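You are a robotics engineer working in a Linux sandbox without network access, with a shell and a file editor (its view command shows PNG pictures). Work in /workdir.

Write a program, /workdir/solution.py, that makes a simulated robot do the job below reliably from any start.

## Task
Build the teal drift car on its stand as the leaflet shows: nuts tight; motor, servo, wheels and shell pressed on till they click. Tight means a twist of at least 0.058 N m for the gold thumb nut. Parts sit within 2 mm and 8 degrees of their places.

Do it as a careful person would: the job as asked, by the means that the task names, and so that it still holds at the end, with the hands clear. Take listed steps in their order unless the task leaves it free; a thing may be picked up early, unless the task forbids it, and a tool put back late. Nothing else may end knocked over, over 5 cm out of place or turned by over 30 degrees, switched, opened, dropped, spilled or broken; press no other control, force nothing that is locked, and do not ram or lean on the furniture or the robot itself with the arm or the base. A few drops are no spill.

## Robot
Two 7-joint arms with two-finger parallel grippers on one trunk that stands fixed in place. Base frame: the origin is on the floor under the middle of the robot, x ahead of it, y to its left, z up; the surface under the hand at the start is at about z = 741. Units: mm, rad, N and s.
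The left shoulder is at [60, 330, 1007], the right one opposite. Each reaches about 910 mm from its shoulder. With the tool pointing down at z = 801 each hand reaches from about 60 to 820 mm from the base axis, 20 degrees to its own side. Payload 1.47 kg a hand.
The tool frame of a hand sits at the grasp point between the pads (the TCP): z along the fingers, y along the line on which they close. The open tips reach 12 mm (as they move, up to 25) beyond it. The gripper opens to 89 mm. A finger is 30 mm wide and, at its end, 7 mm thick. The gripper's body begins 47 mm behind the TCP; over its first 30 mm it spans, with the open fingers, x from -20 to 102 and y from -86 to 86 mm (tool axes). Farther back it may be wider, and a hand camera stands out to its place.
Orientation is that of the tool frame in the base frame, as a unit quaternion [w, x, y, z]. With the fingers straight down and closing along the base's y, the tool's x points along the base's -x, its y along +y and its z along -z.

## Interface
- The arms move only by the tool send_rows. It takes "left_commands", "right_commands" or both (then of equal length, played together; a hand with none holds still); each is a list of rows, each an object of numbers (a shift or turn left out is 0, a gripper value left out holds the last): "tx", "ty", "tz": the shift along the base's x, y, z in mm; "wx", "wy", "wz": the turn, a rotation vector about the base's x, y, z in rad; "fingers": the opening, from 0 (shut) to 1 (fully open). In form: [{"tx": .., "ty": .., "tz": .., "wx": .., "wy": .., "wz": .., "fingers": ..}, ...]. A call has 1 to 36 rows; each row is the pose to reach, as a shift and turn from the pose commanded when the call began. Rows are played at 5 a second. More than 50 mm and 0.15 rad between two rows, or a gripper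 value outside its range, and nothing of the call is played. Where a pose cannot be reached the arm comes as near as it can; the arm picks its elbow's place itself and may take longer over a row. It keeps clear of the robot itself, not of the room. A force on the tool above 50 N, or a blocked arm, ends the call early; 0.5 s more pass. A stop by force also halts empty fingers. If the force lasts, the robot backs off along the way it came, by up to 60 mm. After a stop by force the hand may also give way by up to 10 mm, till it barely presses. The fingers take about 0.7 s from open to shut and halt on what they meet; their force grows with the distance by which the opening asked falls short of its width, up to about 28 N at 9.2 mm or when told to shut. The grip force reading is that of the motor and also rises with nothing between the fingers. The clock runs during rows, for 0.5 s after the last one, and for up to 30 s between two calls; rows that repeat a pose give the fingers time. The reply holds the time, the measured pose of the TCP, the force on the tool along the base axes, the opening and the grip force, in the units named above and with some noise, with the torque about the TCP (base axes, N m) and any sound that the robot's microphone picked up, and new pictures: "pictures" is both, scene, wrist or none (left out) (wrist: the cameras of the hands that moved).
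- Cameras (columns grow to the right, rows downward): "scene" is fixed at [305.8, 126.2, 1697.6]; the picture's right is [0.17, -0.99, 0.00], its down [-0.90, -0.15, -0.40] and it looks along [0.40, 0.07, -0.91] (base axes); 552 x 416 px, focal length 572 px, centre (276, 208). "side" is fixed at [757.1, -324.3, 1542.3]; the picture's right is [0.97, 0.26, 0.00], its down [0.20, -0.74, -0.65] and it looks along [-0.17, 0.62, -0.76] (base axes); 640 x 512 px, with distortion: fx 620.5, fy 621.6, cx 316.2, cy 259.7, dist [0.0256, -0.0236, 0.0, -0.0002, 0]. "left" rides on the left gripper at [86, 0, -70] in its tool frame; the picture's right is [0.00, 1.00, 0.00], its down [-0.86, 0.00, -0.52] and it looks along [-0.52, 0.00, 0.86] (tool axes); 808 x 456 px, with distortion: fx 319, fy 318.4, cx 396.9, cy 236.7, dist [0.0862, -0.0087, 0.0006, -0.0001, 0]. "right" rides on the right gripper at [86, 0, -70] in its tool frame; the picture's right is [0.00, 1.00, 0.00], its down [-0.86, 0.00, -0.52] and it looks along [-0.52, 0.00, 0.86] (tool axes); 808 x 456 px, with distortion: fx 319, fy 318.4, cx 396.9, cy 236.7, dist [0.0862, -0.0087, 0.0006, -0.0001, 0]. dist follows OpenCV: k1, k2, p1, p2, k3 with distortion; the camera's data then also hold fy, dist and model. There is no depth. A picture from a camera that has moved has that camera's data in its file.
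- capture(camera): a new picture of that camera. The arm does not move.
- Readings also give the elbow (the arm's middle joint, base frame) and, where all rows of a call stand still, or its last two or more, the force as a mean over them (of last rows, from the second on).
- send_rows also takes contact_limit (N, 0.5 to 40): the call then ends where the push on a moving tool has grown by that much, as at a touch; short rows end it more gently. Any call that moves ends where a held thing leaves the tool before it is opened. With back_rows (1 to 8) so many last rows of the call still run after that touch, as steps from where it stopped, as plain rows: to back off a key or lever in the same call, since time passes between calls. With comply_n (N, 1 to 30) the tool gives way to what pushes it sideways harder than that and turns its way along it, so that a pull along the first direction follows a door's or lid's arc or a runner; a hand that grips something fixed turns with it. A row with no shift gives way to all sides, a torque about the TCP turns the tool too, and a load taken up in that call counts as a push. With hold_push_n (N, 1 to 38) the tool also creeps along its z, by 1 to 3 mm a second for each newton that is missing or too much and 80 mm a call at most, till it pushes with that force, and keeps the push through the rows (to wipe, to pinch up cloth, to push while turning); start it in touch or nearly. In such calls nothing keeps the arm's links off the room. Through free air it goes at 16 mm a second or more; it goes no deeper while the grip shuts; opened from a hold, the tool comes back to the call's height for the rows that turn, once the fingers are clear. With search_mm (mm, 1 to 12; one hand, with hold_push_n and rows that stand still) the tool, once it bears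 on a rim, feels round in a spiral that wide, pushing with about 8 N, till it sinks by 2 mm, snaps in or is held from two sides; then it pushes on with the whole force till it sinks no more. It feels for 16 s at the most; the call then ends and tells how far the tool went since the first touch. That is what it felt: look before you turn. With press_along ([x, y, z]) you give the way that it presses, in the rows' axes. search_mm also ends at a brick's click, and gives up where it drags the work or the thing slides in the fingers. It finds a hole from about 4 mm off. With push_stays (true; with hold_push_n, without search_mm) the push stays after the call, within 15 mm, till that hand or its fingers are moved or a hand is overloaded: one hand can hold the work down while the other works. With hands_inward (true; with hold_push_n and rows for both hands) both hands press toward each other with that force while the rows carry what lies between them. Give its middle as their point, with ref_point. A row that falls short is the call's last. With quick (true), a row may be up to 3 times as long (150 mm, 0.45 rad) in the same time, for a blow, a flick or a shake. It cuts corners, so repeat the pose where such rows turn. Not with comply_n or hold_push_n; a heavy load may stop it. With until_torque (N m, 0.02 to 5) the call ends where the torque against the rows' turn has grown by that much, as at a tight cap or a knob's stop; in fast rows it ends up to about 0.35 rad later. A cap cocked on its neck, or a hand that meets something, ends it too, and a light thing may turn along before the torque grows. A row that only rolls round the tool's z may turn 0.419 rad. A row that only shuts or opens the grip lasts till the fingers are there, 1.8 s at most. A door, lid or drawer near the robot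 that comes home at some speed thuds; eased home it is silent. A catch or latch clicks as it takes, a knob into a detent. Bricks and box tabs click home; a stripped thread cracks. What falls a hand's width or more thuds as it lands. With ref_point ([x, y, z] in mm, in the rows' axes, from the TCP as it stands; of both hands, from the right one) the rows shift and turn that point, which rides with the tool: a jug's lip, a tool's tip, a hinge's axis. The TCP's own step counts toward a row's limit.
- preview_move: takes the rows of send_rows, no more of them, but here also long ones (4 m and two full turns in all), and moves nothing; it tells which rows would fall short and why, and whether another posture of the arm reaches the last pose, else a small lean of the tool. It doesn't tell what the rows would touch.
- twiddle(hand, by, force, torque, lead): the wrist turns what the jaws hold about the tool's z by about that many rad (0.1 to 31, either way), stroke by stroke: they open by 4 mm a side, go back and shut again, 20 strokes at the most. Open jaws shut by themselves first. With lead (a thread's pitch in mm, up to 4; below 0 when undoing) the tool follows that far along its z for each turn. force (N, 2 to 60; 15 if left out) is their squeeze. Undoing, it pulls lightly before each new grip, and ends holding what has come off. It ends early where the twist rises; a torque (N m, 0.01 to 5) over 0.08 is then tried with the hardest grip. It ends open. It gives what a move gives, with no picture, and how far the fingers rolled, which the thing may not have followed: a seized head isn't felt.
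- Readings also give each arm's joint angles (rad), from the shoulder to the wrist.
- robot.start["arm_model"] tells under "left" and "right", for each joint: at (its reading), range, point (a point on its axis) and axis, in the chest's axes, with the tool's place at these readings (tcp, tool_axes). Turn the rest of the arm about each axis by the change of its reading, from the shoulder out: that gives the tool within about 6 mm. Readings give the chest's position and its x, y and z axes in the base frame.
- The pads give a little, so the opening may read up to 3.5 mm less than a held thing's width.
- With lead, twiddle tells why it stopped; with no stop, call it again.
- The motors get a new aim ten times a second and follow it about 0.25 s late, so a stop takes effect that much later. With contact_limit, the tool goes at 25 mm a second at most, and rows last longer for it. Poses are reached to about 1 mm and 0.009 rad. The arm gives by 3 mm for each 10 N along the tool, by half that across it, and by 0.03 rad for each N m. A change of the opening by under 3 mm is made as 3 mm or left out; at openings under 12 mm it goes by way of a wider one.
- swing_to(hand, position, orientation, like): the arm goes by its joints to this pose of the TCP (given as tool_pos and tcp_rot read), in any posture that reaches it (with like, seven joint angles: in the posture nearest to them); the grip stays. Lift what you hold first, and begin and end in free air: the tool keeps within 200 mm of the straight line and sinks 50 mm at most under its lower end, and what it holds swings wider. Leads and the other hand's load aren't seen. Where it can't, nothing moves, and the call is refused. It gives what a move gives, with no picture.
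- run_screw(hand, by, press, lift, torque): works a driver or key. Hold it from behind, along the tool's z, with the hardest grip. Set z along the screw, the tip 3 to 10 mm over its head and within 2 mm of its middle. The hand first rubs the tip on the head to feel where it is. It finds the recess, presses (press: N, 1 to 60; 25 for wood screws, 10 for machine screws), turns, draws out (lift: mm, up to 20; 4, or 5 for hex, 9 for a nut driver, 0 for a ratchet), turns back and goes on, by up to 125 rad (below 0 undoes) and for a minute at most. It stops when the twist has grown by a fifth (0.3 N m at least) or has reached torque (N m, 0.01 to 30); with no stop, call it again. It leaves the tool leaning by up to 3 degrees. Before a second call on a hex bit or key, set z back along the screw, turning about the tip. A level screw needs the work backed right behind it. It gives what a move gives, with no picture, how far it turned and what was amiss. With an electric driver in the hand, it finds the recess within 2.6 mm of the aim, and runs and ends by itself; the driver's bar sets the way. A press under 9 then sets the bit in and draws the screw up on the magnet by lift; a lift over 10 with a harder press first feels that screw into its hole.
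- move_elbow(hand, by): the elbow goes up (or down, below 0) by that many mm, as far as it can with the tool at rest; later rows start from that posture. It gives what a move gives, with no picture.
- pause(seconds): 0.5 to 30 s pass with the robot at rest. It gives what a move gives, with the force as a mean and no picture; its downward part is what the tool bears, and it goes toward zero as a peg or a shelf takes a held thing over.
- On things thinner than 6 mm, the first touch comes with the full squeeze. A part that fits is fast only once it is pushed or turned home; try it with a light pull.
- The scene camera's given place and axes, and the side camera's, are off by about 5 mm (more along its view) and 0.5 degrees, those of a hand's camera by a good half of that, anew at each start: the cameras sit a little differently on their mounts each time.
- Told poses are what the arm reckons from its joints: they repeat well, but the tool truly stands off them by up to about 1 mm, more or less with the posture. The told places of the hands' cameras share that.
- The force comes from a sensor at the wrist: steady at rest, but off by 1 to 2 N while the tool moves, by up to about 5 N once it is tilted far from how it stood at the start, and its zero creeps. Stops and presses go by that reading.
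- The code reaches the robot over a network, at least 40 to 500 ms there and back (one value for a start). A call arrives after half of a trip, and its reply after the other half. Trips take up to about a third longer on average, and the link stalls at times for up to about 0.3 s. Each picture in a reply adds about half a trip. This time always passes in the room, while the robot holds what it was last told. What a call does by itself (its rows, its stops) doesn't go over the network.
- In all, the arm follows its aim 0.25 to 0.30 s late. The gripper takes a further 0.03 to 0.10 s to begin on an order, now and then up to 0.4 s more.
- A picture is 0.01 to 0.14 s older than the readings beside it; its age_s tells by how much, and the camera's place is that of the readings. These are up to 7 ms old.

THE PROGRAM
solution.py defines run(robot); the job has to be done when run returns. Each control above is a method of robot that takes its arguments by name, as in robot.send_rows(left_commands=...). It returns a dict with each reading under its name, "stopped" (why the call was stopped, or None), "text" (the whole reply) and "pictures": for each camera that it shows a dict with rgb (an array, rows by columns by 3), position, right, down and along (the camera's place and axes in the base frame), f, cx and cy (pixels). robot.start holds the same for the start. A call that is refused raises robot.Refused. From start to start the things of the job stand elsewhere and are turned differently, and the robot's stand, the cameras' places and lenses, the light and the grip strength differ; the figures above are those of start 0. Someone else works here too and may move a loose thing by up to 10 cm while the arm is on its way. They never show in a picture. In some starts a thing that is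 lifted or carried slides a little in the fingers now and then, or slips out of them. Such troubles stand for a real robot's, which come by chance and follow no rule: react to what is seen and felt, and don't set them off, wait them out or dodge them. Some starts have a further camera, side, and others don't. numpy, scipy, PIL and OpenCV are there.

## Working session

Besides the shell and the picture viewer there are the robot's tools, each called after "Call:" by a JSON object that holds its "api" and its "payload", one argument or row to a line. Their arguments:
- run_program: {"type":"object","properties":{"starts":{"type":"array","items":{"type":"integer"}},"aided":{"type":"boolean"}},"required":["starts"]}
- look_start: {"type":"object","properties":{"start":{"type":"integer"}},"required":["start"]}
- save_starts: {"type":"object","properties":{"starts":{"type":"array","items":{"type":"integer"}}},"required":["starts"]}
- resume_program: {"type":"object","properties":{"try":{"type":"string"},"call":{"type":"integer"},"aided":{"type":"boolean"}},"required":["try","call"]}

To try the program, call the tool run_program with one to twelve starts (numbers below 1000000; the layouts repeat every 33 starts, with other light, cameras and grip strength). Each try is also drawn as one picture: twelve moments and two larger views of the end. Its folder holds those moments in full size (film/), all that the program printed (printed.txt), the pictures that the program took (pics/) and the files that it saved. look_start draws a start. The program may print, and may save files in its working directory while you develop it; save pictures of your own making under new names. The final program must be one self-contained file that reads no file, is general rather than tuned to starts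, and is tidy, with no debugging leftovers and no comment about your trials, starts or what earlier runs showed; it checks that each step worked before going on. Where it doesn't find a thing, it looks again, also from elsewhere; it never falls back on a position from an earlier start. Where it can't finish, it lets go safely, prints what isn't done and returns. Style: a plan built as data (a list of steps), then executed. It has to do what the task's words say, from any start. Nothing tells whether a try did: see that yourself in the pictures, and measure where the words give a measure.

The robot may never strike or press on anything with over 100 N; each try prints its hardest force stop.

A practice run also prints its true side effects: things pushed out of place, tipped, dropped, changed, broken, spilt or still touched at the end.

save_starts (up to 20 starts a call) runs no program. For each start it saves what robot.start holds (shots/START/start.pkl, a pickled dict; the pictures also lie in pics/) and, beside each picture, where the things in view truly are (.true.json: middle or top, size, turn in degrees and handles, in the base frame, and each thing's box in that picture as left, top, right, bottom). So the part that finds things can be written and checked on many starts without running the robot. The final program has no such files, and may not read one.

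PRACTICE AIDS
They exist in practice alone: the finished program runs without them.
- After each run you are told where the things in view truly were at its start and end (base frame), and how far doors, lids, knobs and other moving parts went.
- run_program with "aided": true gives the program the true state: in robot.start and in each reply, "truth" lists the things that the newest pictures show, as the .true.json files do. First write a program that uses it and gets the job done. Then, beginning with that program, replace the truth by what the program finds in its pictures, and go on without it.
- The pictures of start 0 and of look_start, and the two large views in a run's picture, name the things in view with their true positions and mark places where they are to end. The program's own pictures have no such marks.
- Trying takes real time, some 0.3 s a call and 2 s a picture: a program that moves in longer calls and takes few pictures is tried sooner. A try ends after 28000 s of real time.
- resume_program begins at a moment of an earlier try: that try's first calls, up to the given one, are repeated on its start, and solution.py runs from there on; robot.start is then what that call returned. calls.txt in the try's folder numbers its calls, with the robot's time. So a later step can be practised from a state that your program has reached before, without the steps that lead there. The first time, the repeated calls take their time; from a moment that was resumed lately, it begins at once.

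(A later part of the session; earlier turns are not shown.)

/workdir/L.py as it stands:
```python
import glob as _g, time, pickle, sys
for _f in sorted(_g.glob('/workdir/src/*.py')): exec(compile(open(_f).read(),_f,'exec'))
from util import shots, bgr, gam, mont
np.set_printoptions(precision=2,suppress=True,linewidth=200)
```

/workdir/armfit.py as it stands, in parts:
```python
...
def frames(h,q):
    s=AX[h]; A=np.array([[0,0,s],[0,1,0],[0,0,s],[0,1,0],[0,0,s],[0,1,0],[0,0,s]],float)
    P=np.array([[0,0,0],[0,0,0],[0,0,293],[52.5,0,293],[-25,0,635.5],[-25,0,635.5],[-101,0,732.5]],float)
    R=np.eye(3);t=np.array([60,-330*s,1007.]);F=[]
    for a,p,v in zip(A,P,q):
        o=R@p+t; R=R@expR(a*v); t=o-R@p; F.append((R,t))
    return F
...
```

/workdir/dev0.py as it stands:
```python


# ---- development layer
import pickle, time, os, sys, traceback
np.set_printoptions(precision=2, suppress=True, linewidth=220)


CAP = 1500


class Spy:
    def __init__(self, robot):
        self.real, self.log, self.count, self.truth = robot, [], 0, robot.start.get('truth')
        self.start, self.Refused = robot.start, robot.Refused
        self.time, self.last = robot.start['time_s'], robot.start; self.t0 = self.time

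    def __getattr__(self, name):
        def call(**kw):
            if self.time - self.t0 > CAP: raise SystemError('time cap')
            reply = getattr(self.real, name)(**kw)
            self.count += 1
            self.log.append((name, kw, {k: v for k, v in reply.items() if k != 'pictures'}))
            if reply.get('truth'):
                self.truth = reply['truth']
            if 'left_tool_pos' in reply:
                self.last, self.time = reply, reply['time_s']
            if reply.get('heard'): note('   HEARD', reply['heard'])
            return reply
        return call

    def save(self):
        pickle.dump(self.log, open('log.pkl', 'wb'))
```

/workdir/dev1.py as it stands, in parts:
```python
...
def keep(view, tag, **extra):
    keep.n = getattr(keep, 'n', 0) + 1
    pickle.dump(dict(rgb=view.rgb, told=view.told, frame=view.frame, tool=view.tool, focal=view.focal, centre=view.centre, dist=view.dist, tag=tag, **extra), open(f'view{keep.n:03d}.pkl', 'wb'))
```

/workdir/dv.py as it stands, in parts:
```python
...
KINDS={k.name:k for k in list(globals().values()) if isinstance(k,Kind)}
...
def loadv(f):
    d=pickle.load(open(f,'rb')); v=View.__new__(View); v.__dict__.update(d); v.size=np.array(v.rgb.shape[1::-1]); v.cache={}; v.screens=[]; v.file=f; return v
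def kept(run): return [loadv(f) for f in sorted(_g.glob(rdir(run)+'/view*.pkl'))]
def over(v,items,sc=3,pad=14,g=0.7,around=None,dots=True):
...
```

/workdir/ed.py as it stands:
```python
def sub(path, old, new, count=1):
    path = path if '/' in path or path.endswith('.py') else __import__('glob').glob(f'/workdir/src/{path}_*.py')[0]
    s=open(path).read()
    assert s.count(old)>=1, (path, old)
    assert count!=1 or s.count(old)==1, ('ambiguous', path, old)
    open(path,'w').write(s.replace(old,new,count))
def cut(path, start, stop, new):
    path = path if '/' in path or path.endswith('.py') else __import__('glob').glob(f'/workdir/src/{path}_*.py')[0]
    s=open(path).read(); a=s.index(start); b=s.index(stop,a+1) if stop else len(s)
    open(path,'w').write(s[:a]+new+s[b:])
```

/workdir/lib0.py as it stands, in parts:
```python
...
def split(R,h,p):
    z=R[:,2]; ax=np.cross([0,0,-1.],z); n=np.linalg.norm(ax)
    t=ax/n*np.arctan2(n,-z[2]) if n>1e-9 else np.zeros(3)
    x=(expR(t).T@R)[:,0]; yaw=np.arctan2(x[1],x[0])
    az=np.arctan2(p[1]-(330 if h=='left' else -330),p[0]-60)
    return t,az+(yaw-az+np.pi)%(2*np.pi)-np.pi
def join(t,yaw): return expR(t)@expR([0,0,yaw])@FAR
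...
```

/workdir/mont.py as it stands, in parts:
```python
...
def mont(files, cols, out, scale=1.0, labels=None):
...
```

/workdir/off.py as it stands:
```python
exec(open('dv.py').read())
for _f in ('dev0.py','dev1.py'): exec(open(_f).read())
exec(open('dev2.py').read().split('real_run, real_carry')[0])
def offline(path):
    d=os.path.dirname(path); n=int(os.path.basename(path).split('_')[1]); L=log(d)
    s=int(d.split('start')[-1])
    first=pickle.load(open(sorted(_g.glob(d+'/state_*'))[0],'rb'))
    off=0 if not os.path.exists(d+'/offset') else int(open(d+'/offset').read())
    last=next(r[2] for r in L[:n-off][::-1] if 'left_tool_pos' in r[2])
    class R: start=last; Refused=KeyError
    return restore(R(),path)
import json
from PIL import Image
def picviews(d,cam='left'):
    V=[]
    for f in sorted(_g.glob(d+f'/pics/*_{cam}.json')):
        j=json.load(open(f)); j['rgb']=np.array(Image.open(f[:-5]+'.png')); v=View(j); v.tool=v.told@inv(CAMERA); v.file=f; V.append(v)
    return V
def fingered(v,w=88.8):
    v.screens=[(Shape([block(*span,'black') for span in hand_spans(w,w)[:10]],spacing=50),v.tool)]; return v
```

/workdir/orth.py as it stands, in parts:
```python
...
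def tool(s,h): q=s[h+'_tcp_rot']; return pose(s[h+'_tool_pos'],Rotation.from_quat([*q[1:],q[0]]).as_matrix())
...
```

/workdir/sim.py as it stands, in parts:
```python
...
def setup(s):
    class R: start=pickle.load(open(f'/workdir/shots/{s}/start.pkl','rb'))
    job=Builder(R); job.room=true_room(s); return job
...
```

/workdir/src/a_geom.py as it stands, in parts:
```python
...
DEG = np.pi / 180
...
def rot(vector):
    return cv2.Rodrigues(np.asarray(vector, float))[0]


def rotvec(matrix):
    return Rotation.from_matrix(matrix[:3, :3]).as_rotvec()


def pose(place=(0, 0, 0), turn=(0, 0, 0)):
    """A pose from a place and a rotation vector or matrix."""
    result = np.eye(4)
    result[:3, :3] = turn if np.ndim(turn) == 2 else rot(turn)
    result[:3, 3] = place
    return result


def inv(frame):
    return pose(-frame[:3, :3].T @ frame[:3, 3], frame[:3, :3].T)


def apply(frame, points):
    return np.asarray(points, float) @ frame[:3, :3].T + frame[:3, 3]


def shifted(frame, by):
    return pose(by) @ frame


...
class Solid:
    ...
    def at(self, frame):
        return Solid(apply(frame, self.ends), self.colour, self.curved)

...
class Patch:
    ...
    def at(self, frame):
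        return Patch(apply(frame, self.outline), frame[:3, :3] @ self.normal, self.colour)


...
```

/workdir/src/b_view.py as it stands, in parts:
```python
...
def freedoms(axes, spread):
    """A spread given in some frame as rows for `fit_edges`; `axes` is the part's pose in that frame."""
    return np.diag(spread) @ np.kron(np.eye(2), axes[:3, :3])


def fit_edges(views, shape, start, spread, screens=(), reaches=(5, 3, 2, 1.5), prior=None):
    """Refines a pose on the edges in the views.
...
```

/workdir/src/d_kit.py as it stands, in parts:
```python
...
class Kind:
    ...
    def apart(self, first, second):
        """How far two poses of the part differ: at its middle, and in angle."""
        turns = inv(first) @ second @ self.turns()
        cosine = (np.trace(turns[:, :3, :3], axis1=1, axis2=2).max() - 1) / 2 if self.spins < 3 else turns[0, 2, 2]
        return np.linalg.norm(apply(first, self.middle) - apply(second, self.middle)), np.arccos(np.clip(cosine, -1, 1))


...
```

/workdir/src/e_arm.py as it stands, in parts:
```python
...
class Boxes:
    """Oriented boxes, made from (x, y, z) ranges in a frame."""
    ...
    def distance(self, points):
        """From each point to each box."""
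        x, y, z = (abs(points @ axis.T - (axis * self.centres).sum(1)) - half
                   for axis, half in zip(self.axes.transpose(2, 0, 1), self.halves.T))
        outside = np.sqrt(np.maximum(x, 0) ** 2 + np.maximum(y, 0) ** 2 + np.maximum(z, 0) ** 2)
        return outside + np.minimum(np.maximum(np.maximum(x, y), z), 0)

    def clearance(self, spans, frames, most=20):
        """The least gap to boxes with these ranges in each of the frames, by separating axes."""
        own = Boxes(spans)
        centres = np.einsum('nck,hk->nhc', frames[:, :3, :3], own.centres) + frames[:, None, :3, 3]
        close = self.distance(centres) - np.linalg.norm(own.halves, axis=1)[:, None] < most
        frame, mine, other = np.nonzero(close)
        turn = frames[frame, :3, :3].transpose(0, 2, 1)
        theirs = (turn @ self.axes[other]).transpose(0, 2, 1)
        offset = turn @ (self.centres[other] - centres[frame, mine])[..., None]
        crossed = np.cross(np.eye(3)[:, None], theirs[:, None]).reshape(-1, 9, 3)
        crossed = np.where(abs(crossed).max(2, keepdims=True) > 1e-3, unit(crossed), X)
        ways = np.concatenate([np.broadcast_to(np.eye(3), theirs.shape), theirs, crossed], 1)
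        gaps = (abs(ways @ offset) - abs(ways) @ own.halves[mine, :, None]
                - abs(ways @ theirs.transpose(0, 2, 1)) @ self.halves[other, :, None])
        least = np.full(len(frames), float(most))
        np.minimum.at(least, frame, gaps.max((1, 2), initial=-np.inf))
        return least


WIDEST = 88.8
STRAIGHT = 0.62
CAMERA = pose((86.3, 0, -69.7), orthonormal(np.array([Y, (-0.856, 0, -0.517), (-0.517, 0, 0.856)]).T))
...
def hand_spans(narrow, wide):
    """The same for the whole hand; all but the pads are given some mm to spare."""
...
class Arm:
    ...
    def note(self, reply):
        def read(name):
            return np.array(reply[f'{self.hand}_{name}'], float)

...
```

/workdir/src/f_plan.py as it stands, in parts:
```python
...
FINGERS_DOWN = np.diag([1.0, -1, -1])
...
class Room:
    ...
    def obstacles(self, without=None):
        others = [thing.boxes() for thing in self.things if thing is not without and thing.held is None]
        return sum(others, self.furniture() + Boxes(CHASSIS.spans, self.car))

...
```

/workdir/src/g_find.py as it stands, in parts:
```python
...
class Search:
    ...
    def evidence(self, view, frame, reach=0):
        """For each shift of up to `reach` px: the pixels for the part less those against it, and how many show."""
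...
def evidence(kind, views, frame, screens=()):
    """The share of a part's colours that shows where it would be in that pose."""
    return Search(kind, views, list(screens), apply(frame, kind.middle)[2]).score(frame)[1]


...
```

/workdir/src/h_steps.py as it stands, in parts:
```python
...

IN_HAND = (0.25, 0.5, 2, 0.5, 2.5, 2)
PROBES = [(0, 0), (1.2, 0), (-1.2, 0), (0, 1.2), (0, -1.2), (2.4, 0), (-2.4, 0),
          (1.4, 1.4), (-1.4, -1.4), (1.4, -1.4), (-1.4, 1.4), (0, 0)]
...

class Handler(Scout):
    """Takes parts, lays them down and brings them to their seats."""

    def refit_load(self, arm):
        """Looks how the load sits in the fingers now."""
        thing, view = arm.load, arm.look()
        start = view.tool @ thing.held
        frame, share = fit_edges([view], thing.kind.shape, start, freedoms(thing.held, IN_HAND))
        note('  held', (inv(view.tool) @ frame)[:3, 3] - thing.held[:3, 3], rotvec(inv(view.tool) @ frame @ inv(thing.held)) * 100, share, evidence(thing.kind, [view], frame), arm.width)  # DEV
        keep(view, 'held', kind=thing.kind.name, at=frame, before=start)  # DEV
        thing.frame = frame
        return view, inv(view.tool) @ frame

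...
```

```bash
cd /workdir && cp src/e_arm.py /tmp/e_old.py && python - <<'E'
exec(open('ed.py').read())
cut('e','    def clearance(self, spans','WIDEST = ','''    def clearance(self, spans, frames, most=20):
        """The least gap to boxes with these ranges in each of the frames, by separating axes."""
        own = Boxes(spans)
        centres = own.centres @ frames[:, :3, :3].transpose(0, 2, 1) + frames[:, None, :3, 3]
        frame, mine, other = np.nonzero(self.distance(centres) - np.linalg.norm(own.halves, axis=1)[:, None] < most)
        turn = np.tensordot(frames[:, :3, :3], self.axes, (1, 1))[frame, :, other].transpose(1, 2, 0).copy()
        offset = np.einsum('nck,nc->kn', frames[frame, :3, :3], self.centres[other] - centres[frame, mine])
        a, b, size = own.halves.T[:, mine], self.halves.T[:, other], abs(turn)
        gaps = np.maximum(abs(offset) - a - (size * b).sum(1),
                          abs((offset[:, None] * turn).sum(0)) - b - (size * a[:, None]).sum(0)).max(0)
        near, one, two = gaps < most, [1, 2, 0], [2, 0, 1]
        turn, size, offset, a, b = turn[..., near], size[..., near], offset[:, None, near], a[:, None, near], b[:, near]
        edges = (abs(offset[two] * turn[one] - offset[one] * turn[two]) - a[one] * size[two] - a[two] * size[one]
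                 - b[one] * size[:, two] - b[two] * size[:, one] - 1e-3) / np.sqrt(np.maximum(1 - size ** 2, 1e-8))
        edges[size > 0.9999] = -np.inf
        least = np.full(len(frames), float(most))
        np.minimum.at(least, frame[near], np.maximum(gaps[near], edges.max((0, 1))))
        return least


''')
E
cat > /tmp/t1.py <<'E'
exec(open('sim.py').read().split("if __name__")[0])
old={}; old.update(globals()); exec(open('/tmp/e_old.py').read().split('WIDEST = ')[0],old)
job=setup(0); ob=job.room.obstacles(); ob2=old['Boxes'](); ob2.centres,ob2.halves,ob2.axes=ob.centres,ob.halves,ob.axes
rng=np.random.default_rng(0)
fr=np.array([pose(job.room.car[:3,3]+rng.normal(0,30,3)+[0,0,40],rot(rng.normal(0,.4,3)*(k%3>0))@FINGERS_DOWN) for k in range(300)])
sp=hand_spans(20,30)
for o in (ob,ob2):
    t=time.time()
    for _ in range(10): c=o.clearance(sp,fr,4)
    print((time.time()-t)/10, c[:12])
print(abs(ob.clearance(sp,fr)-ob2.clearance(sp,fr)).max())
print(ob.clearance(sp,fr+np.pad(np.ones((3,1))*900,((0,1),(3,0)))*[[-1],[-1],[1],[1]])[:3], ob.clearance(sp,fr[:0]))
E
export OMP_NUM_THREADS=1; python /tmp/t1.py; python -m cProfile -s tottime sim.py 0 2>&1 | head -16
```

```text
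0.023800015449523926 [  4.   -14.83 -13.74   4.   -11.89  -3.01   4.     0.22   4.     3.05   4.     4.  ]
0.04089987277984619 [  4.   -14.83 -13.73   4.   -11.89  -3.01   4.     0.22   4.     3.05   4.     4.  ]
0.0105179793227137
[20. 20. 20.] []
start 0 [656. 175.] | speed [696. 243.] reloc l1.3(ax1 o-0 d2.0 t0) -> [565. -85.] 2.9 1s | batte [754. 169.] reloc l3.4(ax1 o5 d-1.0 t0) -> [430. 200.] 4.9 5s [16s]
         4491024 function calls (4469275 primitive calls) in 16.616 seconds

   Ordered by: internal time

   ncalls  tottime  percall  cumtime  percall filename:lineno(function)
     1601    2.840    0.002    9.341    0.006 e_arm.py:26(clearance)
    11460    2.399    0.000    2.764    0.000 e_arm.py:21(<genexpr>)
     2865    2.162    0.001    4.928    0.002 e_arm.py:19(distance)
     1092    1.157    0.001    4.799    0.004 e_arm.py:126(solve)
   107265    0.767    0.000    0.767    0.000 {method 'reduce' of 'numpy.ufunc' objects}
     9828    0.594    0.000    0.705    0.000 _linalg.py:1689(svd)
    94918    0.521    0.000    0.521    0.000 {built-in method builtins.abs}
     4911    0.486    0.000    0.486    0.000 {method 'nonzero' of 'numpy.ndarray' objects}
    11468    0.472    0.000    0.510    0.000 e_arm.py:100(links)
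    10374    0.348    0.000    1.477    0.000 e_arm.py:108(forward)
```

```bash
cd /workdir && ls runs | tail -30 | tr '\n' ' '; for d in runs/020_*; do echo $d; grep -E "take |held|TROUBLE|felt" $d/notes.txt | cut -c1-150 | head -60 | awk '{$1="";$2="";print}' | cut -c1-120; done | head -170
```

```text
010_start9 011_start9 012_start10 013_start43 014_start2 015_start2 016_start43 017_start0 017_start1 017_start10 017_start11 017_start2 017_start3 017_start4 017_start5 017_start6 017_start7 017_start8 017_start9 018_start2 018_start7 018_start9 019_start2 020_start10 020_start2 020_start3 020_start4 020_start7 020_start9 021_start2 runs/020_start10
  take motor left at [436.45 150.28 747.77] cost 1.2 axis 0 off 3 depth 3.0 tilt 0 open +12
  held [-0. 0.49 -0.07] [-0.02 -0.21 1.18] 0.30 0.50 28.10
  held [-0.01 -0.51 -0.57] [-0.05 -0.11 0.19] 0.27 0.48 28.10
  felt [ 0.64 -0.25 10.46] [ 2. -0.5 4.1] []
  felt [-0.36 -0.24 10.56] [0. 0. 4.3] []
  felt [-0.06 -0.16 11.26] [ 1.4 -0.1 3.7] []
  felt [ 0.13 -0.25 10.96] [ 0.1 -0.2 4.1] []
  felt [-0.35 0.05 10.86] [0.2 0.1 4.1] []
  felt [0.24 0.17 9.16] [ 1.4 -0.5 4.4] []
  felt [ 0.14 -0.07 11.36] [-1.2 1.3 4.5] []
  felt [-0.07 -0.34 10.66] [0.1 0.4 4. ] []
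  felt [-0.14 -0.06 11.36] [ 1.1 -0.3 4.4] []
  felt [-0.34 -0.24 10.76] [ 0. -0.6 4.4] []
  felt [ 0.03 -0.26 11.26] [ 1.5 -0.3 4.2] []
  felt [ 0.04 -0.35 10.76] [-0.2 -0.3 5. ] []
  TROUBLE the motor does not find its seat
  held [-0.02 0.48 -0.62] [-0.04 -0.19 1.32] 0.32 0.44 28.10
  held [-0.02 -0.21 -0.35] [-0.05 0.12 0.62] 0.32 0.48 28.10
  felt [ 0.12 -0.37 10.33] [ 3.5 -0.5 3.7] []
  felt [ 0.22 -0.15 10.23] [ 0.3 -0.9 3.7] []
  felt [ 0.22 0.21 10.73] [ 1.1 -0.1 3.9] []
  felt [-0. 0.03 10.53] [-0.6 -0.1 5.2] []
  felt [-0.06 -0.07 10.53] [-0.1 -0.3 4.5] []
  felt [0.32 0.17 9.03] [1.3 0.3 4.7] []
  felt [ 0.32 0.49 10.83] [-0.4 0. 6.6] []
  felt [-0.2 0.05 10.13] [0.4 0.2 4.4] []
  felt [ 0.34 0.01 10.83] [0.8 0.1 3.9] []
  felt [ 0.14 -0.25 10.03] [ 1. -0.6 4.8] []
  felt [ 0.09 -0.79 10.73] [ 1.4 -0.9 4.3] []
  felt [-0.08 -0.57 10.53] [ 0.8 -1. 4.1] []
  TROUBLE the motor does not find its seat
  held [-0.02 -0.11 -0.74] [ 0.01 -0.07 -0.36] 0.28 0.35 28.40
  take motor left at [520.07 -0.65 749.71] cost 1.2 axis 0 off 3 depth 4.5 tilt 0 open +12
  take motor left at [519.55 -1.98 749.71] cost 1.2 axis 0 off 3 depth 4.5 tilt 0 open +12
  held [-0.05 0.68 0.84] [ 0.1 0.01 -0.01] 0.64 0.68 28.10
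  held [-0.06 0.65 0.81] [ 0.12 -0.17 0.37] 0.66 0.72 28.10
  felt [ 0.21 -0.6 0.61] [ 0.2 -0.3 4.5] []
  take servo left at [557.74 119.05 748.91] cost 1.9 axis 1 off -0 depth 3.0 tilt 0 open +12
  held [-0.08 0.28 0.03] [ 0.03 -1.72 0.59] 0.67 0.27 11.20
  take servo left at [504.86 119.5 748.95] cost 2.3 axis 0 off 9 depth 1.0 tilt 0 open +12
  held [-0.13 0.48 -0.35] [ 0.08 0.56 -0.46] 0.83 0.69 22.80
  held [-0.04 0.63 -0.5 ] [ 0.07 -0.3 0.18] 0.68 0.62 22.80
  felt [-0.52 0.28 1.15] [ 0.6 -0.3 3.8] []
  take speed controller left at [742.39 142.66 747.28] cost 5.0 axis 0 off 9 depth 0.0 tilt 0 open +12
  TROUBLE no clear way for the arm
  take speed controller left at [742.53 142.58 747.13] cost 5.1 axis 0 off 9 depth 0.0 tilt 0 open +12
  TROUBLE no clear way for the arm
  take speed controller left at [742.48 142.79 747.22] cost 5.1 axis 0 off 9 depth 0.0 tilt 0 open +12
  TROUBLE no clear way for the arm
  take speed controller left at [742.45 142.66 747.39] cost 5.1 axis 0 off 9 depth 0.0 tilt 0 open +12
  TROUBLE no clear way for the arm
  take speed controller left at [742.41 142.69 747.25] cost 5.2 axis 0 off 9 depth 0.0 tilt 0 open +12
  TROUBLE no clear way for the arm
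  take speed controller left at [742.43 142.51 747.22] cost 5.0 axis 0 off 9 depth 0.0 tilt 0 open +12
  TROUBLE no clear way for the arm
runs/020_start2
  take motor left at [550.67 140.43 749.82] cost 2.9 axis 0 off 9 depth 3.0 tilt 20 open +12
  held [-0.03 0.51 0.16] [ 0.08 -0.73 0.96] 0.75 0.68 28.00
  held [-0.03 0.49 0.14] [ 0.1 -1.08 1.17] 0.69 0.70 28.00
  felt [ 0.17 -0.27 0.58] [-0.2 -0.1 2.7] []
  take servo left at [663.65 284.09 748.98] cost 2.4 axis 0 off 9 depth 1.0 tilt 0 open +12
  held [-0.12 0.41 -0.19] [ 0.09 -1.51 -0.48] 0.83 0.73 22.70
  held [-0.05 0.44 -0.04] [ 0.08 -0.43 -0.01] 0.79 0.65 22.70
  felt [0.1 0.12 0.66] [1. 0. 3.7] []
  take speed controller left at [432.26 150.98 745.27] cost 2.2 axis 0 off -0 depth 0.0 tilt 0 open +12
  TROUBLE the part slipped out of the fingers
  take speed controller left at [457.43 150.01 745.19] cost 2.2 axis 0 off -0 depth 0.0 tilt 0 open +12
  held [-0.01 0.53 -0.29] [-0.03 0.21 1.16] 0.73 0.85 26.00
  held [-0.01 0.49 -0.28] [-0.03 -0.54 1.42] 0.59 0.74 26.00
  felt [ 0.68 -0.19 0.08] [0.5 0.1 1.3] []
  take battery left at [512.56 243.89 747.07] cost 2.3 axis 0 off -0 depth 0.0 tilt 0 open +12
  TROUBLE the part slipped out of the fingers
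  take battery left at [523.58 237.06 747.2 ] cost 2.7 axis 0 off -6 depth 0.0 tilt 0 open +12
  held [-0.14 0.38 1.5 ] [-0.02 -0.18 -0.01] 0.75 0.67 42.80
  held [-0.14 0.45 1.58] [-0.02 1.17 -0.22] 0.65 0.69 42.80
  felt [-1.45 0.07 -0.63] [-0.7 0.2 2.4] []
  take bumper left at [764.89 465.6 746.84] cost 3.0 axis 0 off -3 depth 1.0 tilt 10 open +12
  held [-0.16 0.58 -0.38] [-0.25 2.26 3.91] 0.69 0.84 42.00
  held [-0.26 0.52 -0.34] [-0.21 3.81 3.23] 0.68 0.81 42.00
  felt [-0.25 0.12 5.62] [ 0.4 -1. 4.9] []
  felt [-0.95 -0.01 8.52] [-1.8 0.3 4.8] []
  felt [0.85 0.26 8.42] [0.3 0.3 6.2] []
  felt [-0.12 -0.58 8.12] [ 0.8 -1.1 5.2] []
  felt [-0.39 0.62 2.02] [ 1.6 -1.2 3.7] []
  take top deck left at [680.56 72.36 754.05] cost 1.3 axis 0 off -0 depth 3.5 tilt 0 open +12
  held [-0.13 0.44 0.04] [-0.1 0.97 0.79] 0.90 0.75 56.30
  held [-0.07 0.41 0.05] [-0.12 0.22 0.72] 0.90 0.77 56.30
  felt [-0.15 0.02 6.01] [ 0. -0.1 0.4] []
  take nut left at [759.15 369.76 747.84] cost 1.0 axis 0 off -0 depth 3.0 tilt 0 open +12
  held [-0.03 0.32 -0.23] [0.05 1.17 0.01] 0.65 0.72 12.90
  held [-0.04 0.37 -0.42] [0.03 0.23 0.01] 0.74 0.60 12.90
  felt [0.27 0.22 5.2 ] [ 0.3 -0.7 2.7] []
  TROUBLE the nut does not come tight
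  take nut left at [447.73 -11.33 746.01] cost 1.3 axis 0 off -0 depth 2.0 tilt 0 open +12
  held [-0.03 0.47 -0.39] [0.04 0.77 0.01] 0.76 0.70 12.90
  held [-0.03 0.46 -0.42] [ 0.05 0.65 -0.01] 0.88 0.72 12.90
  felt [0.14 0.12 5.04] [ 0.5 -0.9 3. ] []
  TROUBLE the nut does not come tight
  take wheel left at [605.27 335.85 758.5 ] cost 2.7 axis 0 off -10 depth 3.0 tilt 0 open +12
  held [ 0.05 0.34 -0.39] [ 0. 0.08 -0.22] 0.97 0.74 24.90
  held [ 0.05 0.33 -0.38] [ 0. 0.09 -0.12] 0.94 0.76 24.90
  felt [-0.43 0.39 -0.26] [-0.3 1.4 0.1] []
  take wheel left at [561.88 345.41 758.45] cost 0.7 axis 0 off -4 depth 3.0 tilt 0 open +12
  held [-0.01 0.31 -0.03] [ 0. -0.23 -0.25] 1.00 0.77 24.90
  held [ 0.01 0.3 -0.04] [ 0. -0.25 -0.1 ] 0.92 0.73 24.90
  felt [0.81 0.73 0.04] [0. 2.6 0.1] []
  take wheel left at [633.66 16.11 759.06] cost 2.7 axis 0 off -10 depth 3.0 tilt 0 open +12
  held [-0.17 0.39 0.16] [ 0. -1.45 -0.06] 0.99 0.79 24.90
  = self.refit_load(arm)
runs/020_start3
  take motor left at [776.5 306.34 750.12] cost 2.1 axis 0 off 3 depth 4.5 tilt 0 open +12
  held [-0.16 0.19 0.78] [0.01 1.08 0.83] 0.65 0.70 28.10
  held [-0.12 0.27 0.59] [-0.03 0.48 1.06] 0.66 0.70 28.10
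  felt [0.09 0.12 1.51] [-0.4 -0.1 5.1] []
  take servo left at [708.69 298.69 749. ] cost 2.7 axis 0 off 9 depth 1.0 tilt 0 open +12
  held [-0.12 0.22 -0.96] [ 0. -0.13 0.27] 0.76 0.71 22.90
  held [-0.07 0.22 -1.04] [ 0.01 -0.48 0.25] 0.63 0.61 22.90
  felt [0.36 0.11 1.49] [1.1 0.2 4. ] []
  take speed controller left at [789.68 349.92 747.42] cost 4.2 axis 0 off 9 depth 0.0 tilt 10 open +12
  held [-0.03 0.26 -0.56] [-0.05 -1.05 0.89] 0.64 0.85 25.90
  held [-0.01 0.22 -0.19] [ 0.05 -0.8 0.04] 0.60 0.79 25.90
  felt [0.38 0.11 0.63] [-0.3 -0.3 1.7] []
  take battery left at [730.57 229.83 747.4 ] cost 2.6 axis 0 off -0 depth 0.0 tilt 0 open +12
  held [-0.15 0.14 0.19] [-0.06 4.99 0.43] 0.64 0.58 42.80
  held [-0.16 -0.16 0.26] [-0.1 1.46 1.3 ] 0.51 0.52 42.80
  felt [ 0.18 -0.02 0.34] [-0.8 0.3 2.8] []
  take bumper left at [684.29 363.13 746.75] cost 2.0 axis 0 off -0 depth 2.0 tilt 0 open +12
  held [-0.24 0.02 0.01] [ 0.02 0.44 -0.41] 0.77 0.82 41.90
  held [-0.22 0.05 0.27] [ 0.01 3.01 -0.11] 0.75 0.80 41.90
  felt [-0.79 0.49 -0.12] [ 2.8 -1. 1.7] []
  take top deck left at [763.08 13.2 754.23] cost 2.4 axis 1 off 4 depth 3.0 tilt 20 open +12
  held [-0.05 0.06 -0.51] [ 0.01 -1.52 -1.03] 0.62 0.81 16.00
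  held [-0.05 -0.21 -0.14] [-0.03 0.28 0.56] 0.70 0.82 16.00
  felt [ 0.08 -0.42 6.07] [ 0.2 -0.5 0. ] []
  take nut left at [793.65 112.07 747.93] cost 2.0 axis 0 off 10 depth 3.0 tilt 20 open +12
  held [-0.02 0.26 0.1 ] [0.02 0.3 0.15] 0.62 0.72 12.80
  take nut left at [685.11 239.74 747.89] cost 1.3 axis 0 off -0 depth 3.0 tilt 0 open +12
  TROUBLE the part slipped out of the fingers
  take nut left at [652.18 313.41 747.75] cost 1.4 axis 0 off -0 depth 3.0 tilt 0 open +12
  held [-0.02 0.13 0.09] [-0. 1.4 0.04] 0.73 0.72 12.80
  held [-0.01 0.11 0.1 ] [0.01 1.41 0.02] 0.64 0.69 12.80
  felt [-0.2 0.1 5. ] [0.3 0.2 2.9] []
  TROUBLE the nut does not come tight
  take nut left at [760.81 158.41 748.05] cost 1.6 axis 0 off -10 depth 4.5 tilt 0 open +12
  TROUBLE no clear way for the arm
  take nut left at [760.97 158.43 748.04] cost 1.6 axis 0 off -10 depth 4.5 tilt 0 open +12
  TROUBLE no clear way for the arm
  take nut left at [760.67 158.32 747.99] cost 1.6 axis 0 off -10 depth 4.5 tilt 0 open +12
  TROUBLE no clear way for the arm
  take nut left at [760.78 158.6 747.94] cost 1.6 axis 0 off -10 depth 4.5 tilt 0 open +12
  TROUBLE no clear way for the arm
  take nut left at [760.86 158.44 747.83] cost 1.7 axis 0 off -10 depth 4.5 tilt 0 open +12
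  TROUBLE no clear way for the arm
  take nut left at [760.92 158.7 747.97] cost 1.6 axis 0 off -10 depth 4.5 tilt 0 open +12
  TROUBLE no clear way for the arm
runs/020_start4
  take motor left at [627.61 55.88 750.12] cost 1.1 axis 0 off 3 depth 3.0 tilt 0 open +12
  TROUBLE no clear way for the arm
  take motor left at [627.48 55.98 750.08] cost 1.1 axis 0 off 3 depth 3.0 tilt 0 open +12
  TROUBLE no clear way for the arm
  take motor left at [627.52 55.8 750.02] cost 1.1 axis 0 off 3 depth 3.0 tilt 0 open +12
  TROUBLE no clear way for the arm
  take motor left at [627.71 55.84 750.03] cost 1.1 axis 0 off 3 depth 3.0 tilt 0 open +12
  TROUBLE no clear way for the arm
  take motor left at [627.61 55.86 750.04] cost 1.1 axis 0 off 3 depth 3.0 tilt 0 open +12
  TROUBLE no clear way for the arm
  take motor left at [627.66 56.02 750.08] cost 1.1 axis 0 off 3 depth 3.0 tilt 0 open +12
  TROUBLE no clear way for the arm
runs/020_start7
```

```bash
cd /workdir && cat dv.py
```

```text
exec(open('L.py').read())
KINDS={k.name:k for k in list(globals().values()) if isinstance(k,Kind)}
def rdir(run): return _g.glob(f'/workdir/runs/{run:03d}_*')[0] if isinstance(run,int) else run
def loadv(f):
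    d=pickle.load(open(f,'rb')); v=View.__new__(View); v.__dict__.update(d); v.size=np.array(v.rgb.shape[1::-1]); v.cache={}; v.screens=[]; v.file=f; return v
def kept(run): return [loadv(f) for f in sorted(_g.glob(rdir(run)+'/view*.pkl'))]
def over(v,items,sc=3,pad=14,g=0.7,around=None,dots=True):
    L=[]
    for sh,T in items:
        idx,o=sh.seen_edges(apply(inv(T),v.eye)); P=apply(T,sh.points[idx]); m=v.shows(P); L.append((v.project(P)[m],o[m]))
    px=L[0][0] if around is None else v.project(around)
    if len(px)==0: return np.zeros((10,10,3),np.uint8)
    lo=np.maximum(px.min(0)-pad,0).astype(int); hi=np.minimum(px.max(0)+pad,v.size).astype(int)
    im=cv2.resize(gam(v.rgb[lo[1]:hi[1],lo[0]:hi[0],::-1],g),None,fx=sc,fy=sc,interpolation=cv2.INTER_CUBIC)
    for k,(px,oo) in enumerate(L if dots else []):
        for p,o in zip(px,oo): cv2.circle(im,tuple((((p-lo+.5)*sc-.5)*16).astype(int)),10,((0,255,0) if o else (0,255,255)) if k==0 else (255,0,255),-1,cv2.LINE_AA,4)
    return im
def sheet(V,cols=4,sc=3,pad=14,out='v/m.png',car=False,dots=True):
    mont([over(v,[(KINDS[v.kind].shape,v.at)]+([(CHASSIS.shape,v.car)] if car and hasattr(v,'car') else []),sc,pad,dots=dots) for v in V],cols,out,labels=[v.file[-7:-4]+' '+v.tag for v in V])
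def log(run): return pickle.load(open(rdir(run)+'/log.pkl','rb'))
```

```bash
cd /workdir && python - <<'E'
exec(open('ed.py').read())
sub('h',"IN_HAND = (0.25, 0.5, 2, 0.5, 2.5, 2)\n","IN_HAND, SLID = (0.25, 0.5, 2, 0.5, 1, 0.8), (0.3, 0.5, 2, 0.5, 6, 0.8)\n")
sub('h','''class Handler(Scout):''','''def fit_in_hand(view, kind, held):
    """The pose of a held thing: about as it was gripped or, where that shows clearly, slid down between the pads."""
    down, fits = view.tool[:3, :3] @ (view.tool[2, :3] * [-1, 0, -1]), []
    for slide, spread, doubt in [(0, IN_HAND, 0)] + [(slide, SLID, 0.2) for slide in (0, 2.5, 5, 7.5)]:
        frame, share = fit_edges([view], kind.shape, shifted(view.tool @ held, slide * down), freedoms(held, spread))
        fits.append((share + evidence(kind, [view], frame) - doubt, frame))
    return max(fits, key=lambda fit: fit[0])[1]


class Handler(Scout):''')
cut('h','        start = view.tool @ thing.held\n','        return view, inv(view.tool) @ frame','''        frame = thing.frame = fit_in_hand(view, thing.kind, thing.held)
        note('  held', (inv(view.tool) @ frame)[:3, 3] - thing.held[:3, 3], rotvec(inv(view.tool) @ frame @ inv(thing.held)) * 100, evidence(thing.kind, [view], frame), arm.width)  # DEV
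        keep(view, 'held', kind=thing.kind.name, at=frame, before=view.tool @ thing.held, width=arm.width)  # DEV
''')
E
cat > /tmp/t2.py <<'E'
exec(open('off.py').read())
rng=np.random.default_rng(0)
for d in sorted(_g.glob('runs/020_*')):
  last=None
  for v in kept(d):
    if v.tag!='held' or v.kind==last: continue
    last=v.kind
    k=KINDS[v.kind]; held=inv(v.tool)@v.before
    w=min((g.width for g in k.grips if abs(held[1,g.axis])>.9),default=20); fingered(v,w)
    f0=fit_in_hand(v,k,held); h0=inv(v.tool)@f0
    out=[]
    for s,p in ((1.5,0),(3,0),(5,0),(3,.1),(0,.15)):
        down=v.tool[2,:3]*[-1,0,-1]; m=pose(apply(held,k.middle))
        h=shifted(m@pose(turn=Y*p)@inv(m)@held,-s*down)
        f=fit_in_hand(v,k,h); dd,a=k.apart(f0,f); out.append(f'{dd:.1f}/{a/DEG:.0f}')
    print(d[-7:],v.file[-7:-4],v.kind[:6].ljust(6),h0[:3,3]-held[:3,3],rotvec(h0@inv(held))*100,' '.join(out))
E
OMP_NUM_THREADS=1 python /tmp/t2.py
```

```text
start10 009 motor  [-0.    0.5  -0.04] [-0.04 -0.02  0.23] 0.1/0 0.1/1 0.1/0 0.3/5 2.0/9
start10 022 servo  [-0.07  0.33  0.29] [ 0.02 -0.19  0.1 ] 0.0/0 0.1/0 0.4/1 0.4/2 0.6/9
_start2 009 motor  [-0.04  0.55  0.23] [-0.01 -0.08  0.41] 0.6/0 0.5/2 0.8/2 0.2/1 0.3/9
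_start2 015 servo  [-0.12  0.39 -0.12] [ 0.12 -0.32 -0.16] 0.0/0 0.1/0 0.1/1 0.2/6 0.2/9
_start2 028 speed  [-0.01  0.6  -0.29] [-0.11  0.08  0.43] 0.0/0 0.1/0 0.1/0 0.1/6 0.2/9
_start2 041 batter [-0.12  0.38  1.51] [-0.01 -0.04 -0.01] 0.0/0 1.4/8 1.3/7 0.9/11 0.4/9
_start2 046 bumper [-0.12  0.47 -0.56] [-0.45  0.08  1.04] 0.3/0 0.5/0 0.7/3 0.5/6 0.3/9
_start2 051 top de [-0.16  0.42  0.07] [-0.26  0.7   0.57] 0.0/0 0.0/0 0.1/0 0.1/0 0.1/0
_start2 056 nut    [-0.04  0.34 -0.42] [0.04 0.11 0.  ] 0.1/0 0.1/0 0.8/3 0.6/5 0.6/8
_start2 080 wheel  [ 0.05  0.34 -0.39] [ 0.    0.04 -0.08] 0.0/0 0.0/0 0.0/0 0.1/0 0.1/0
_start3 009 motor  [-0.15  0.2   0.68] [-0.01  0.2   0.21] 0.1/0 0.6/3 0.6/3 0.6/7 0.4/9
_start3 014 servo  [-0.13  0.22 -0.95] [-0.02 -0.02  0.1 ] 0.0/0 0.1/0 1.0/7 0.2/6 0.2/9
_start3 019 speed  [-0.03  0.3  -0.54] [-0.07 -0.08  0.21] 0.3/0 0.7/0 1.2/0 0.8/6 0.3/9
_start3 024 batter [-0.24 -0.01  1.39] [ 0.02 16.84 -0.09] 0.1/0 0.1/0 0.0/0 0.8/2 1.2/1
_start3 029 bumper [-0.25  0.02 -0.02] [ 0.04  0.05 -0.11] 0.0/0 0.1/0 0.4/2 0.2/6 0.1/9
_start3 034 top de [ 0.    0.04 -0.68] [ 0.1  -0.48 -0.85] 0.6/0 1.3/1 2.1/1 1.6/5 2.5/9
_start3 039 nut    [-1.92  0.07  1.05] [-0.01 -6.7  -0.01] 0.7/0 0.2/0 1.2/0 3.2/10 1.7/12
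_start7 009 motor  [-0.06  0.45  0.38] [0.06 0.22 0.09] 0.1/0 0.3/2 0.4/2 0.0/5 0.1/9
_start7 014 servo  [-0.17  0.37 -0.26] [-0.01  0.13  0.16] 0.1/0 0.1/0 0.3/1 0.2/6 0.2/9
_start7 019 speed  [-0.09  0.33 -0.  ] [ 0.02  0.11 -0.  ] 0.0/0 0.1/0 0.0/0 0.2/6 0.1/9
_start7 024 batter [-0.19  0.2   0.42] [ 0.05  0.32 -0.23] 1.8/7 1.6/9 1.6/9 1.1/10 0.4/9
_start7 029 bumper [-0.26  0.19 -0.22] [ 0.05 -0.14 -0.13] 0.0/0 0.1/0 0.1/1 0.1/6 0.2/9
_start7 034 top de [ 0.05  0.14 -0.35] [-0.   -0.91 -0.18] 0.5/0 1.0/1 1.6/1 5.3/9 3.5/10
_start7 039 nut    [-0.07  0.29 -0.04] [0.02 0.39 0.  ] 0.1/0 0.1/0 0.3/1 0.3/3 0.2/8
```

```bash
cd /workdir && cat > /tmp/t3.py <<'E'
exec(open('off.py').read())
ims=[];lab=[]
for d,n in (('3',24),('7',24),('2',41),('3',39),('3',34)):
    v=loadv(f'runs/020_start{d}/view{n:03d}.pkl'); k=KINDS[v.kind]; held=inv(v.tool)@v.before
    w=min((g.width for g in k.grips if abs(held[1,g.axis])>.9),default=20); fingered(v,w)
    down = v.tool[:3, :3] @ (v.tool[2, :3] * [-1, 0, -1])
    for slide, spread in [(0, IN_HAND)] + [(slide, SLID) for slide in (0, 2.5, 5, 7.5)]:
        f, share = fit_edges([v], k.shape, shifted(v.before, slide * down), freedoms(held, spread))
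        h0=inv(v.tool)@f; print(d,n,slide,h0[:3,3]-held[:3,3],rotvec(h0@inv(held))*100,round(share,2),round(evidence(k,[v],f),2))
        if spread is IN_HAND: ims.append(over(v,[(k.shape,f)],4)); ims.append(over(v,[(k.shape,f)],4,dots=False)); lab+=[f'{d} {n}']*2
mont(ims,2,'v/m.png',labels=lab)
E
OMP_NUM_THREADS=1 python /tmp/t3.py
```

```text
3 24 0 [-0.18  0.16 -0.06] [-0.04  0.05  0.14] 0.61 0.57
3 24 0 [-0.18  0.02  1.3 ] [ 0.03 16.34 -0.12] 0.84 0.61
3 24 2.5 [-0.24 -0.01  1.39] [ 0.02 16.84 -0.09] 0.85 0.61
3 24 5 [0.01 0.21 6.74] [ 0.03 -2.23 -0.09] 0.3 0.44
3 24 7.5 [0.06 0.16 6.04] [ -0.04 -17.69   0.23] 0.28 0.44
7 24 0 [-0.19  0.2   0.42] [ 0.05  0.32 -0.23] 0.66 0.64
7 24 0 [-0.24 -0.06  1.65] [ 0.29 14.91 -0.51] 0.81 0.66
7 24 2.5 [-0.28 -0.07  1.76] [ 0.24 15.4  -0.4 ] 0.81 0.67
7 24 5 [-0.08  0.21  3.88] [-0.01  0.77 -0.03] 0.29 0.51
7 24 7.5 [ 0.06 -0.03  6.18] [ -0.02 -18.32   0.19] 0.15 0.41
2 41 0 [-0.12  0.38  1.51] [-0.01 -0.04 -0.01] 0.77 0.67
2 41 0 [-0.15  0.42  2.61] [ 0.35 11.62 -0.86] 0.82 0.7
2 41 2.5 [-0.23  0.38  1.66] [-0.02  0.03 -0.05] 0.76 0.68
2 41 5 [-0.05  0.39  2.44] [ 0.29  4.97 -0.72] 0.59 0.69
2 41 7.5 [0.04 0.28 4.91] [ 0.04 -4.12  0.11] 0.31 0.54
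3 39 0 [-0.02  0.26  0.08] [0.02 0.04 0.02] 0.65 0.72
3 39 0 [-0.1   0.25 -0.54] [-0.01 -6.45 -0.  ] 0.7 0.73
3 39 2.5 [-1.02  0.12  0.24] [-0.03 -6.87 -0.03] 0.85 0.74
3 39 5 [-1.92  0.07  1.05] [-0.01 -6.7  -0.01] 0.92 0.75
3 39 7.5 [-2.55  0.11  7.45] [ 0.01 -0.77  0.01] 0.3 0.4
3 34 0 [ 0.    0.04 -0.68] [ 0.1  -0.48 -0.85] 0.62 0.81
3 34 0 [-0.09  0.05 -0.35] [ 0.1  -2.43 -0.83] 0.62 0.81
3 34 2.5 [-1.    0.17  0.91] [ 0.06 -6.19 -0.57] 0.71 0.82
3 34 5 [-1.91  0.17  2.4 ] [ 0.03 -4.95 -0.23] 0.69 0.82
3 34 7.5 [-2.7   0.05  5.85] [-0.01 11.58  0.09] 0.67 0.8
```

View /workdir/v/m.png

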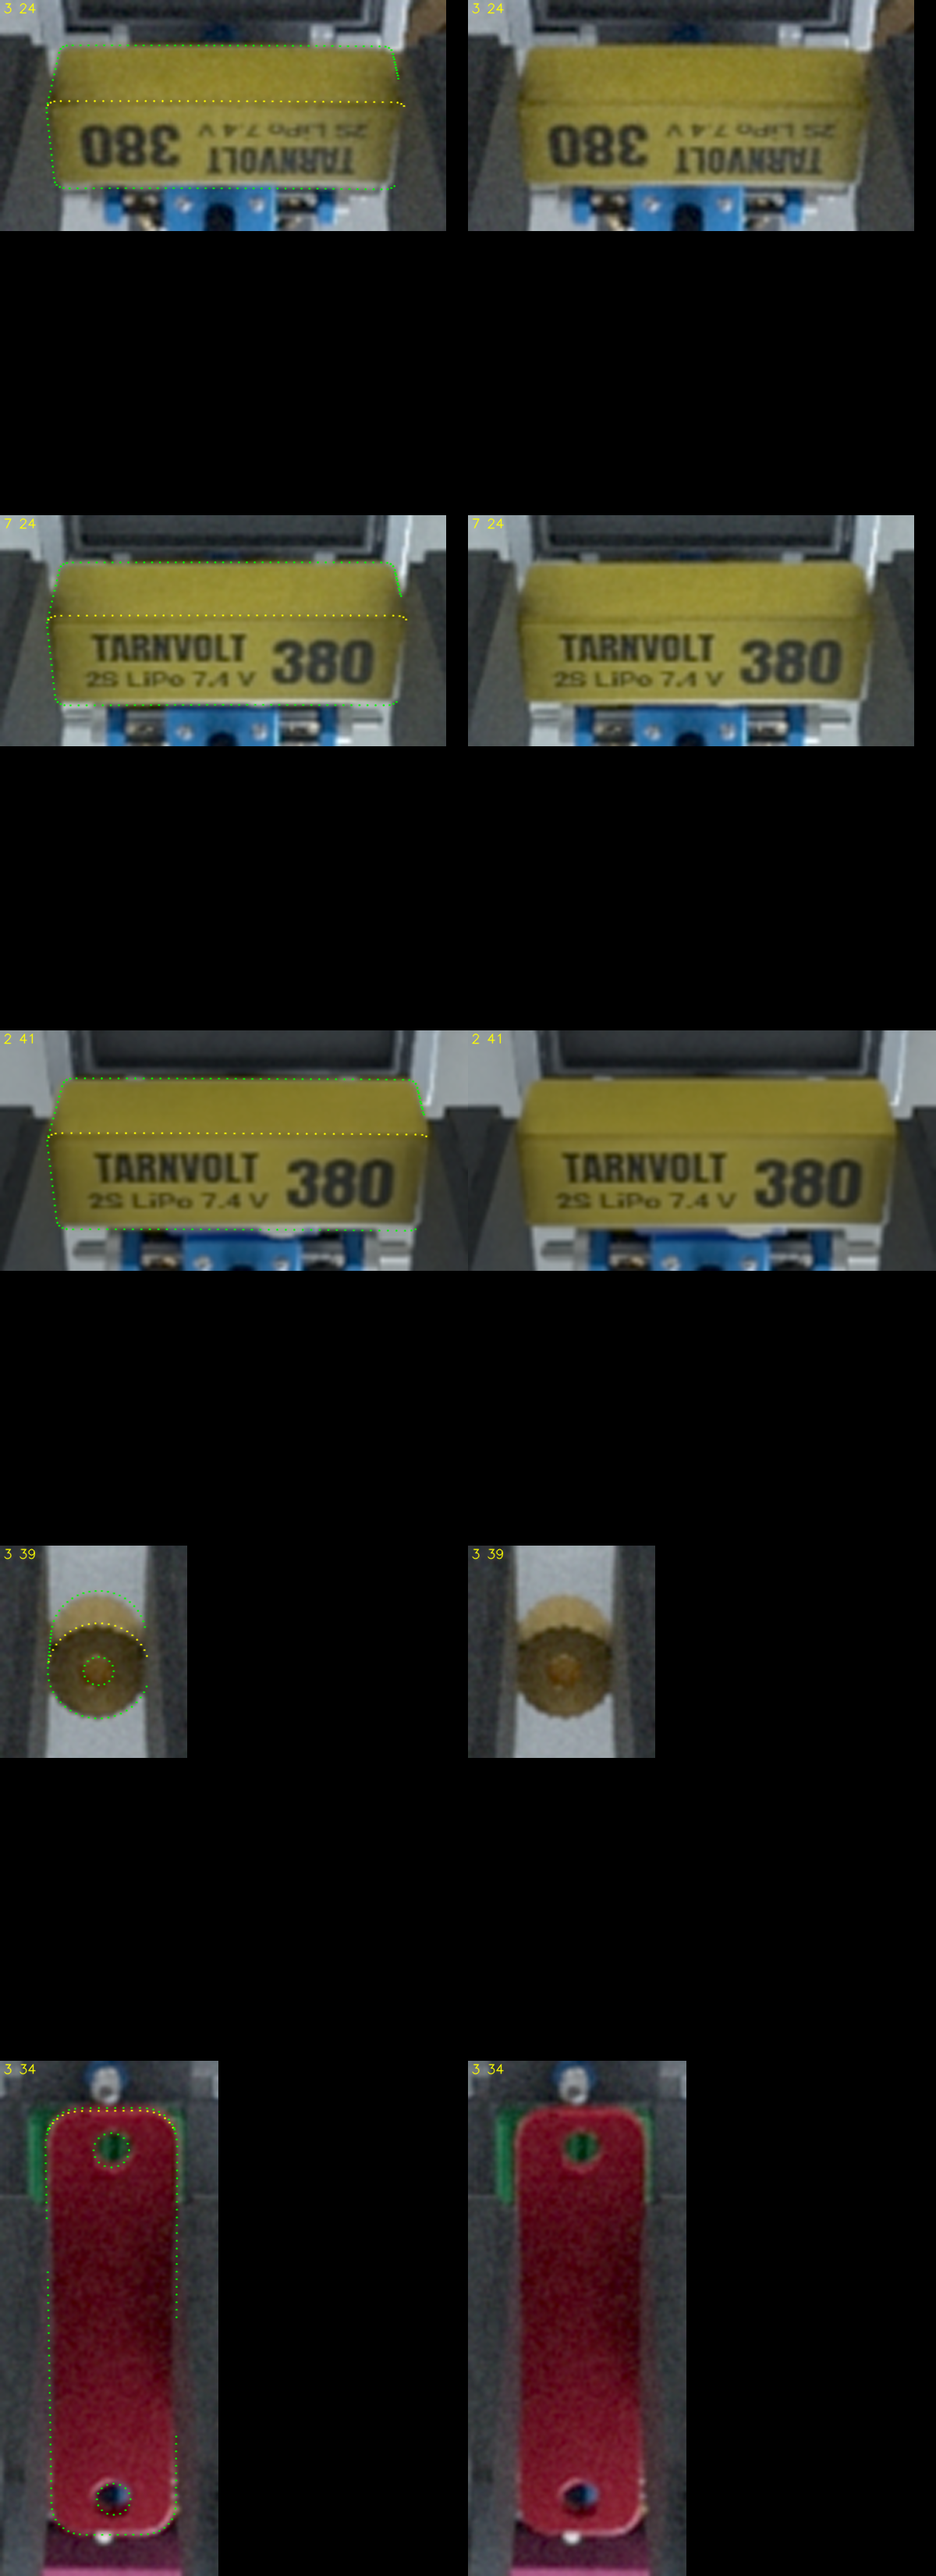

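```bash
cd /workdir && python - <<'E'
exec(open('ed.py').read())
sub('h',"""    for slide, spread, doubt in [(0, IN_HAND, 0)] + [(slide, SLID, 0.2) for slide in (0, 2.5, 5, 7.5)]:
""","""    for slide, spread in itertools.product((0, 2.5, 5, 7.5), (IN_HAND, SLID)):
""")
sub('h',"""        fits.append((share + evidence(kind, [view], frame) - doubt, frame))
""","""        fits.append((share / 4 + evidence(kind, [view], frame) - 0.08 * (slide > 0) - 0.14 * (spread is SLID), frame))
""")
E
OMP_NUM_THREADS=1 python /tmp/t2.py
```

```text
start10 009 motor  [-0.    0.5  -0.04] [-0.04 -0.02  0.23] 0.1/0 0.0/0 0.0/0 0.2/6 2.0/9
start10 022 servo  [-0.07  0.33  0.29] [ 0.02 -0.19  0.1 ] 0.0/0 0.1/0 0.1/0 0.1/6 0.6/9
_start2 009 motor  [-0.04  0.55  0.23] [-0.01 -0.08  0.41] 0.6/0 0.9/0 1.2/0 1.1/6 0.3/9
_start2 015 servo  [-0.12  0.39 -0.12] [ 0.12 -0.32 -0.16] 0.0/0 0.1/0 0.0/0 0.2/6 0.2/9
_start2 028 speed  [-0.01  0.6  -0.29] [-0.11  0.08  0.43] 0.0/0 0.1/0 0.1/0 0.1/6 0.2/9
_start2 041 batter [-0.12  0.38  1.51] [-0.01 -0.04 -0.01] 0.0/0 0.0/0 0.0/0 0.6/6 0.4/9
_start2 046 bumper [-0.12  0.47 -0.56] [-0.45  0.08  1.04] 0.3/0 0.5/0 0.4/0 0.5/6 0.3/9
_start2 051 top de [-0.16  0.42  0.07] [-0.26  0.7   0.57] 0.0/0 0.0/0 0.0/0 0.8/3 0.1/0
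_start2 056 nut    [-0.04  0.34 -0.42] [0.04 0.11 0.  ] 0.1/0 0.1/0 0.1/0 0.6/6 0.6/8
_start2 080 wheel  [ 0.05  0.34 -0.39] [ 0.    0.04 -0.08] 0.0/0 0.0/0 0.0/0 1.0/6 0.1/0
_start3 009 motor  [-0.15  0.2   0.68] [-0.01  0.2   0.21] 0.1/0 0.1/0 0.1/0 0.2/6 0.4/9
_start3 014 servo  [-0.13  0.22 -0.95] [-0.02 -0.02  0.1 ] 0.0/0 0.1/0 0.1/0 0.2/6 0.2/9
_start3 019 speed  [-0.03  0.3  -0.54] [-0.07 -0.08  0.21] 0.3/0 0.7/0 1.2/0 0.8/6 0.3/9
_start3 024 batter [-0.18  0.16 -0.06] [-0.04  0.05  0.14] 0.1/0 0.1/0 0.1/0 0.1/6 0.7/9
_start3 029 bumper [-0.25  0.02 -0.02] [ 0.04  0.05 -0.11] 0.0/0 0.1/0 0.1/0 0.2/6 0.1/9
_start3 034 top de [ 0.    0.04 -0.68] [ 0.1  -0.48 -0.85] 0.6/0 1.3/1 2.1/1 1.6/5 2.5/9
_start3 039 nut    [-0.02  0.26  0.08] [0.02 0.04 0.02] 0.7/0 1.4/0 2.8/0 1.3/6 0.4/9
_start7 009 motor  [-0.06  0.45  0.38] [0.06 0.22 0.09] 0.1/0 0.0/0 0.0/0 0.0/6 0.1/9
_start7 014 servo  [-0.17  0.37 -0.26] [-0.01  0.13  0.16] 0.1/0 0.1/0 0.1/0 0.2/6 0.2/9
_start7 019 speed  [-0.09  0.33 -0.  ] [ 0.02  0.11 -0.  ] 0.0/0 0.1/0 0.1/0 0.2/6 0.1/9
_start7 024 batter [-0.19  0.2   0.42] [ 0.05  0.32 -0.23] 0.0/0 0.1/0 0.1/0 0.2/6 0.4/9
_start7 029 bumper [-0.26  0.19 -0.22] [ 0.05 -0.14 -0.13] 0.0/0 0.1/0 0.1/0 0.1/6 0.2/9
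_start7 034 top de [ 0.05  0.14 -0.35] [-0.   -0.91 -0.18] 0.5/0 1.0/1 1.6/1 4.6/6 3.5/10
_start7 039 nut    [-0.07  0.29 -0.04] [0.02 0.39 0.  ] 0.1/0 0.1/0 0.1/0 0.2/5 0.2/8
```

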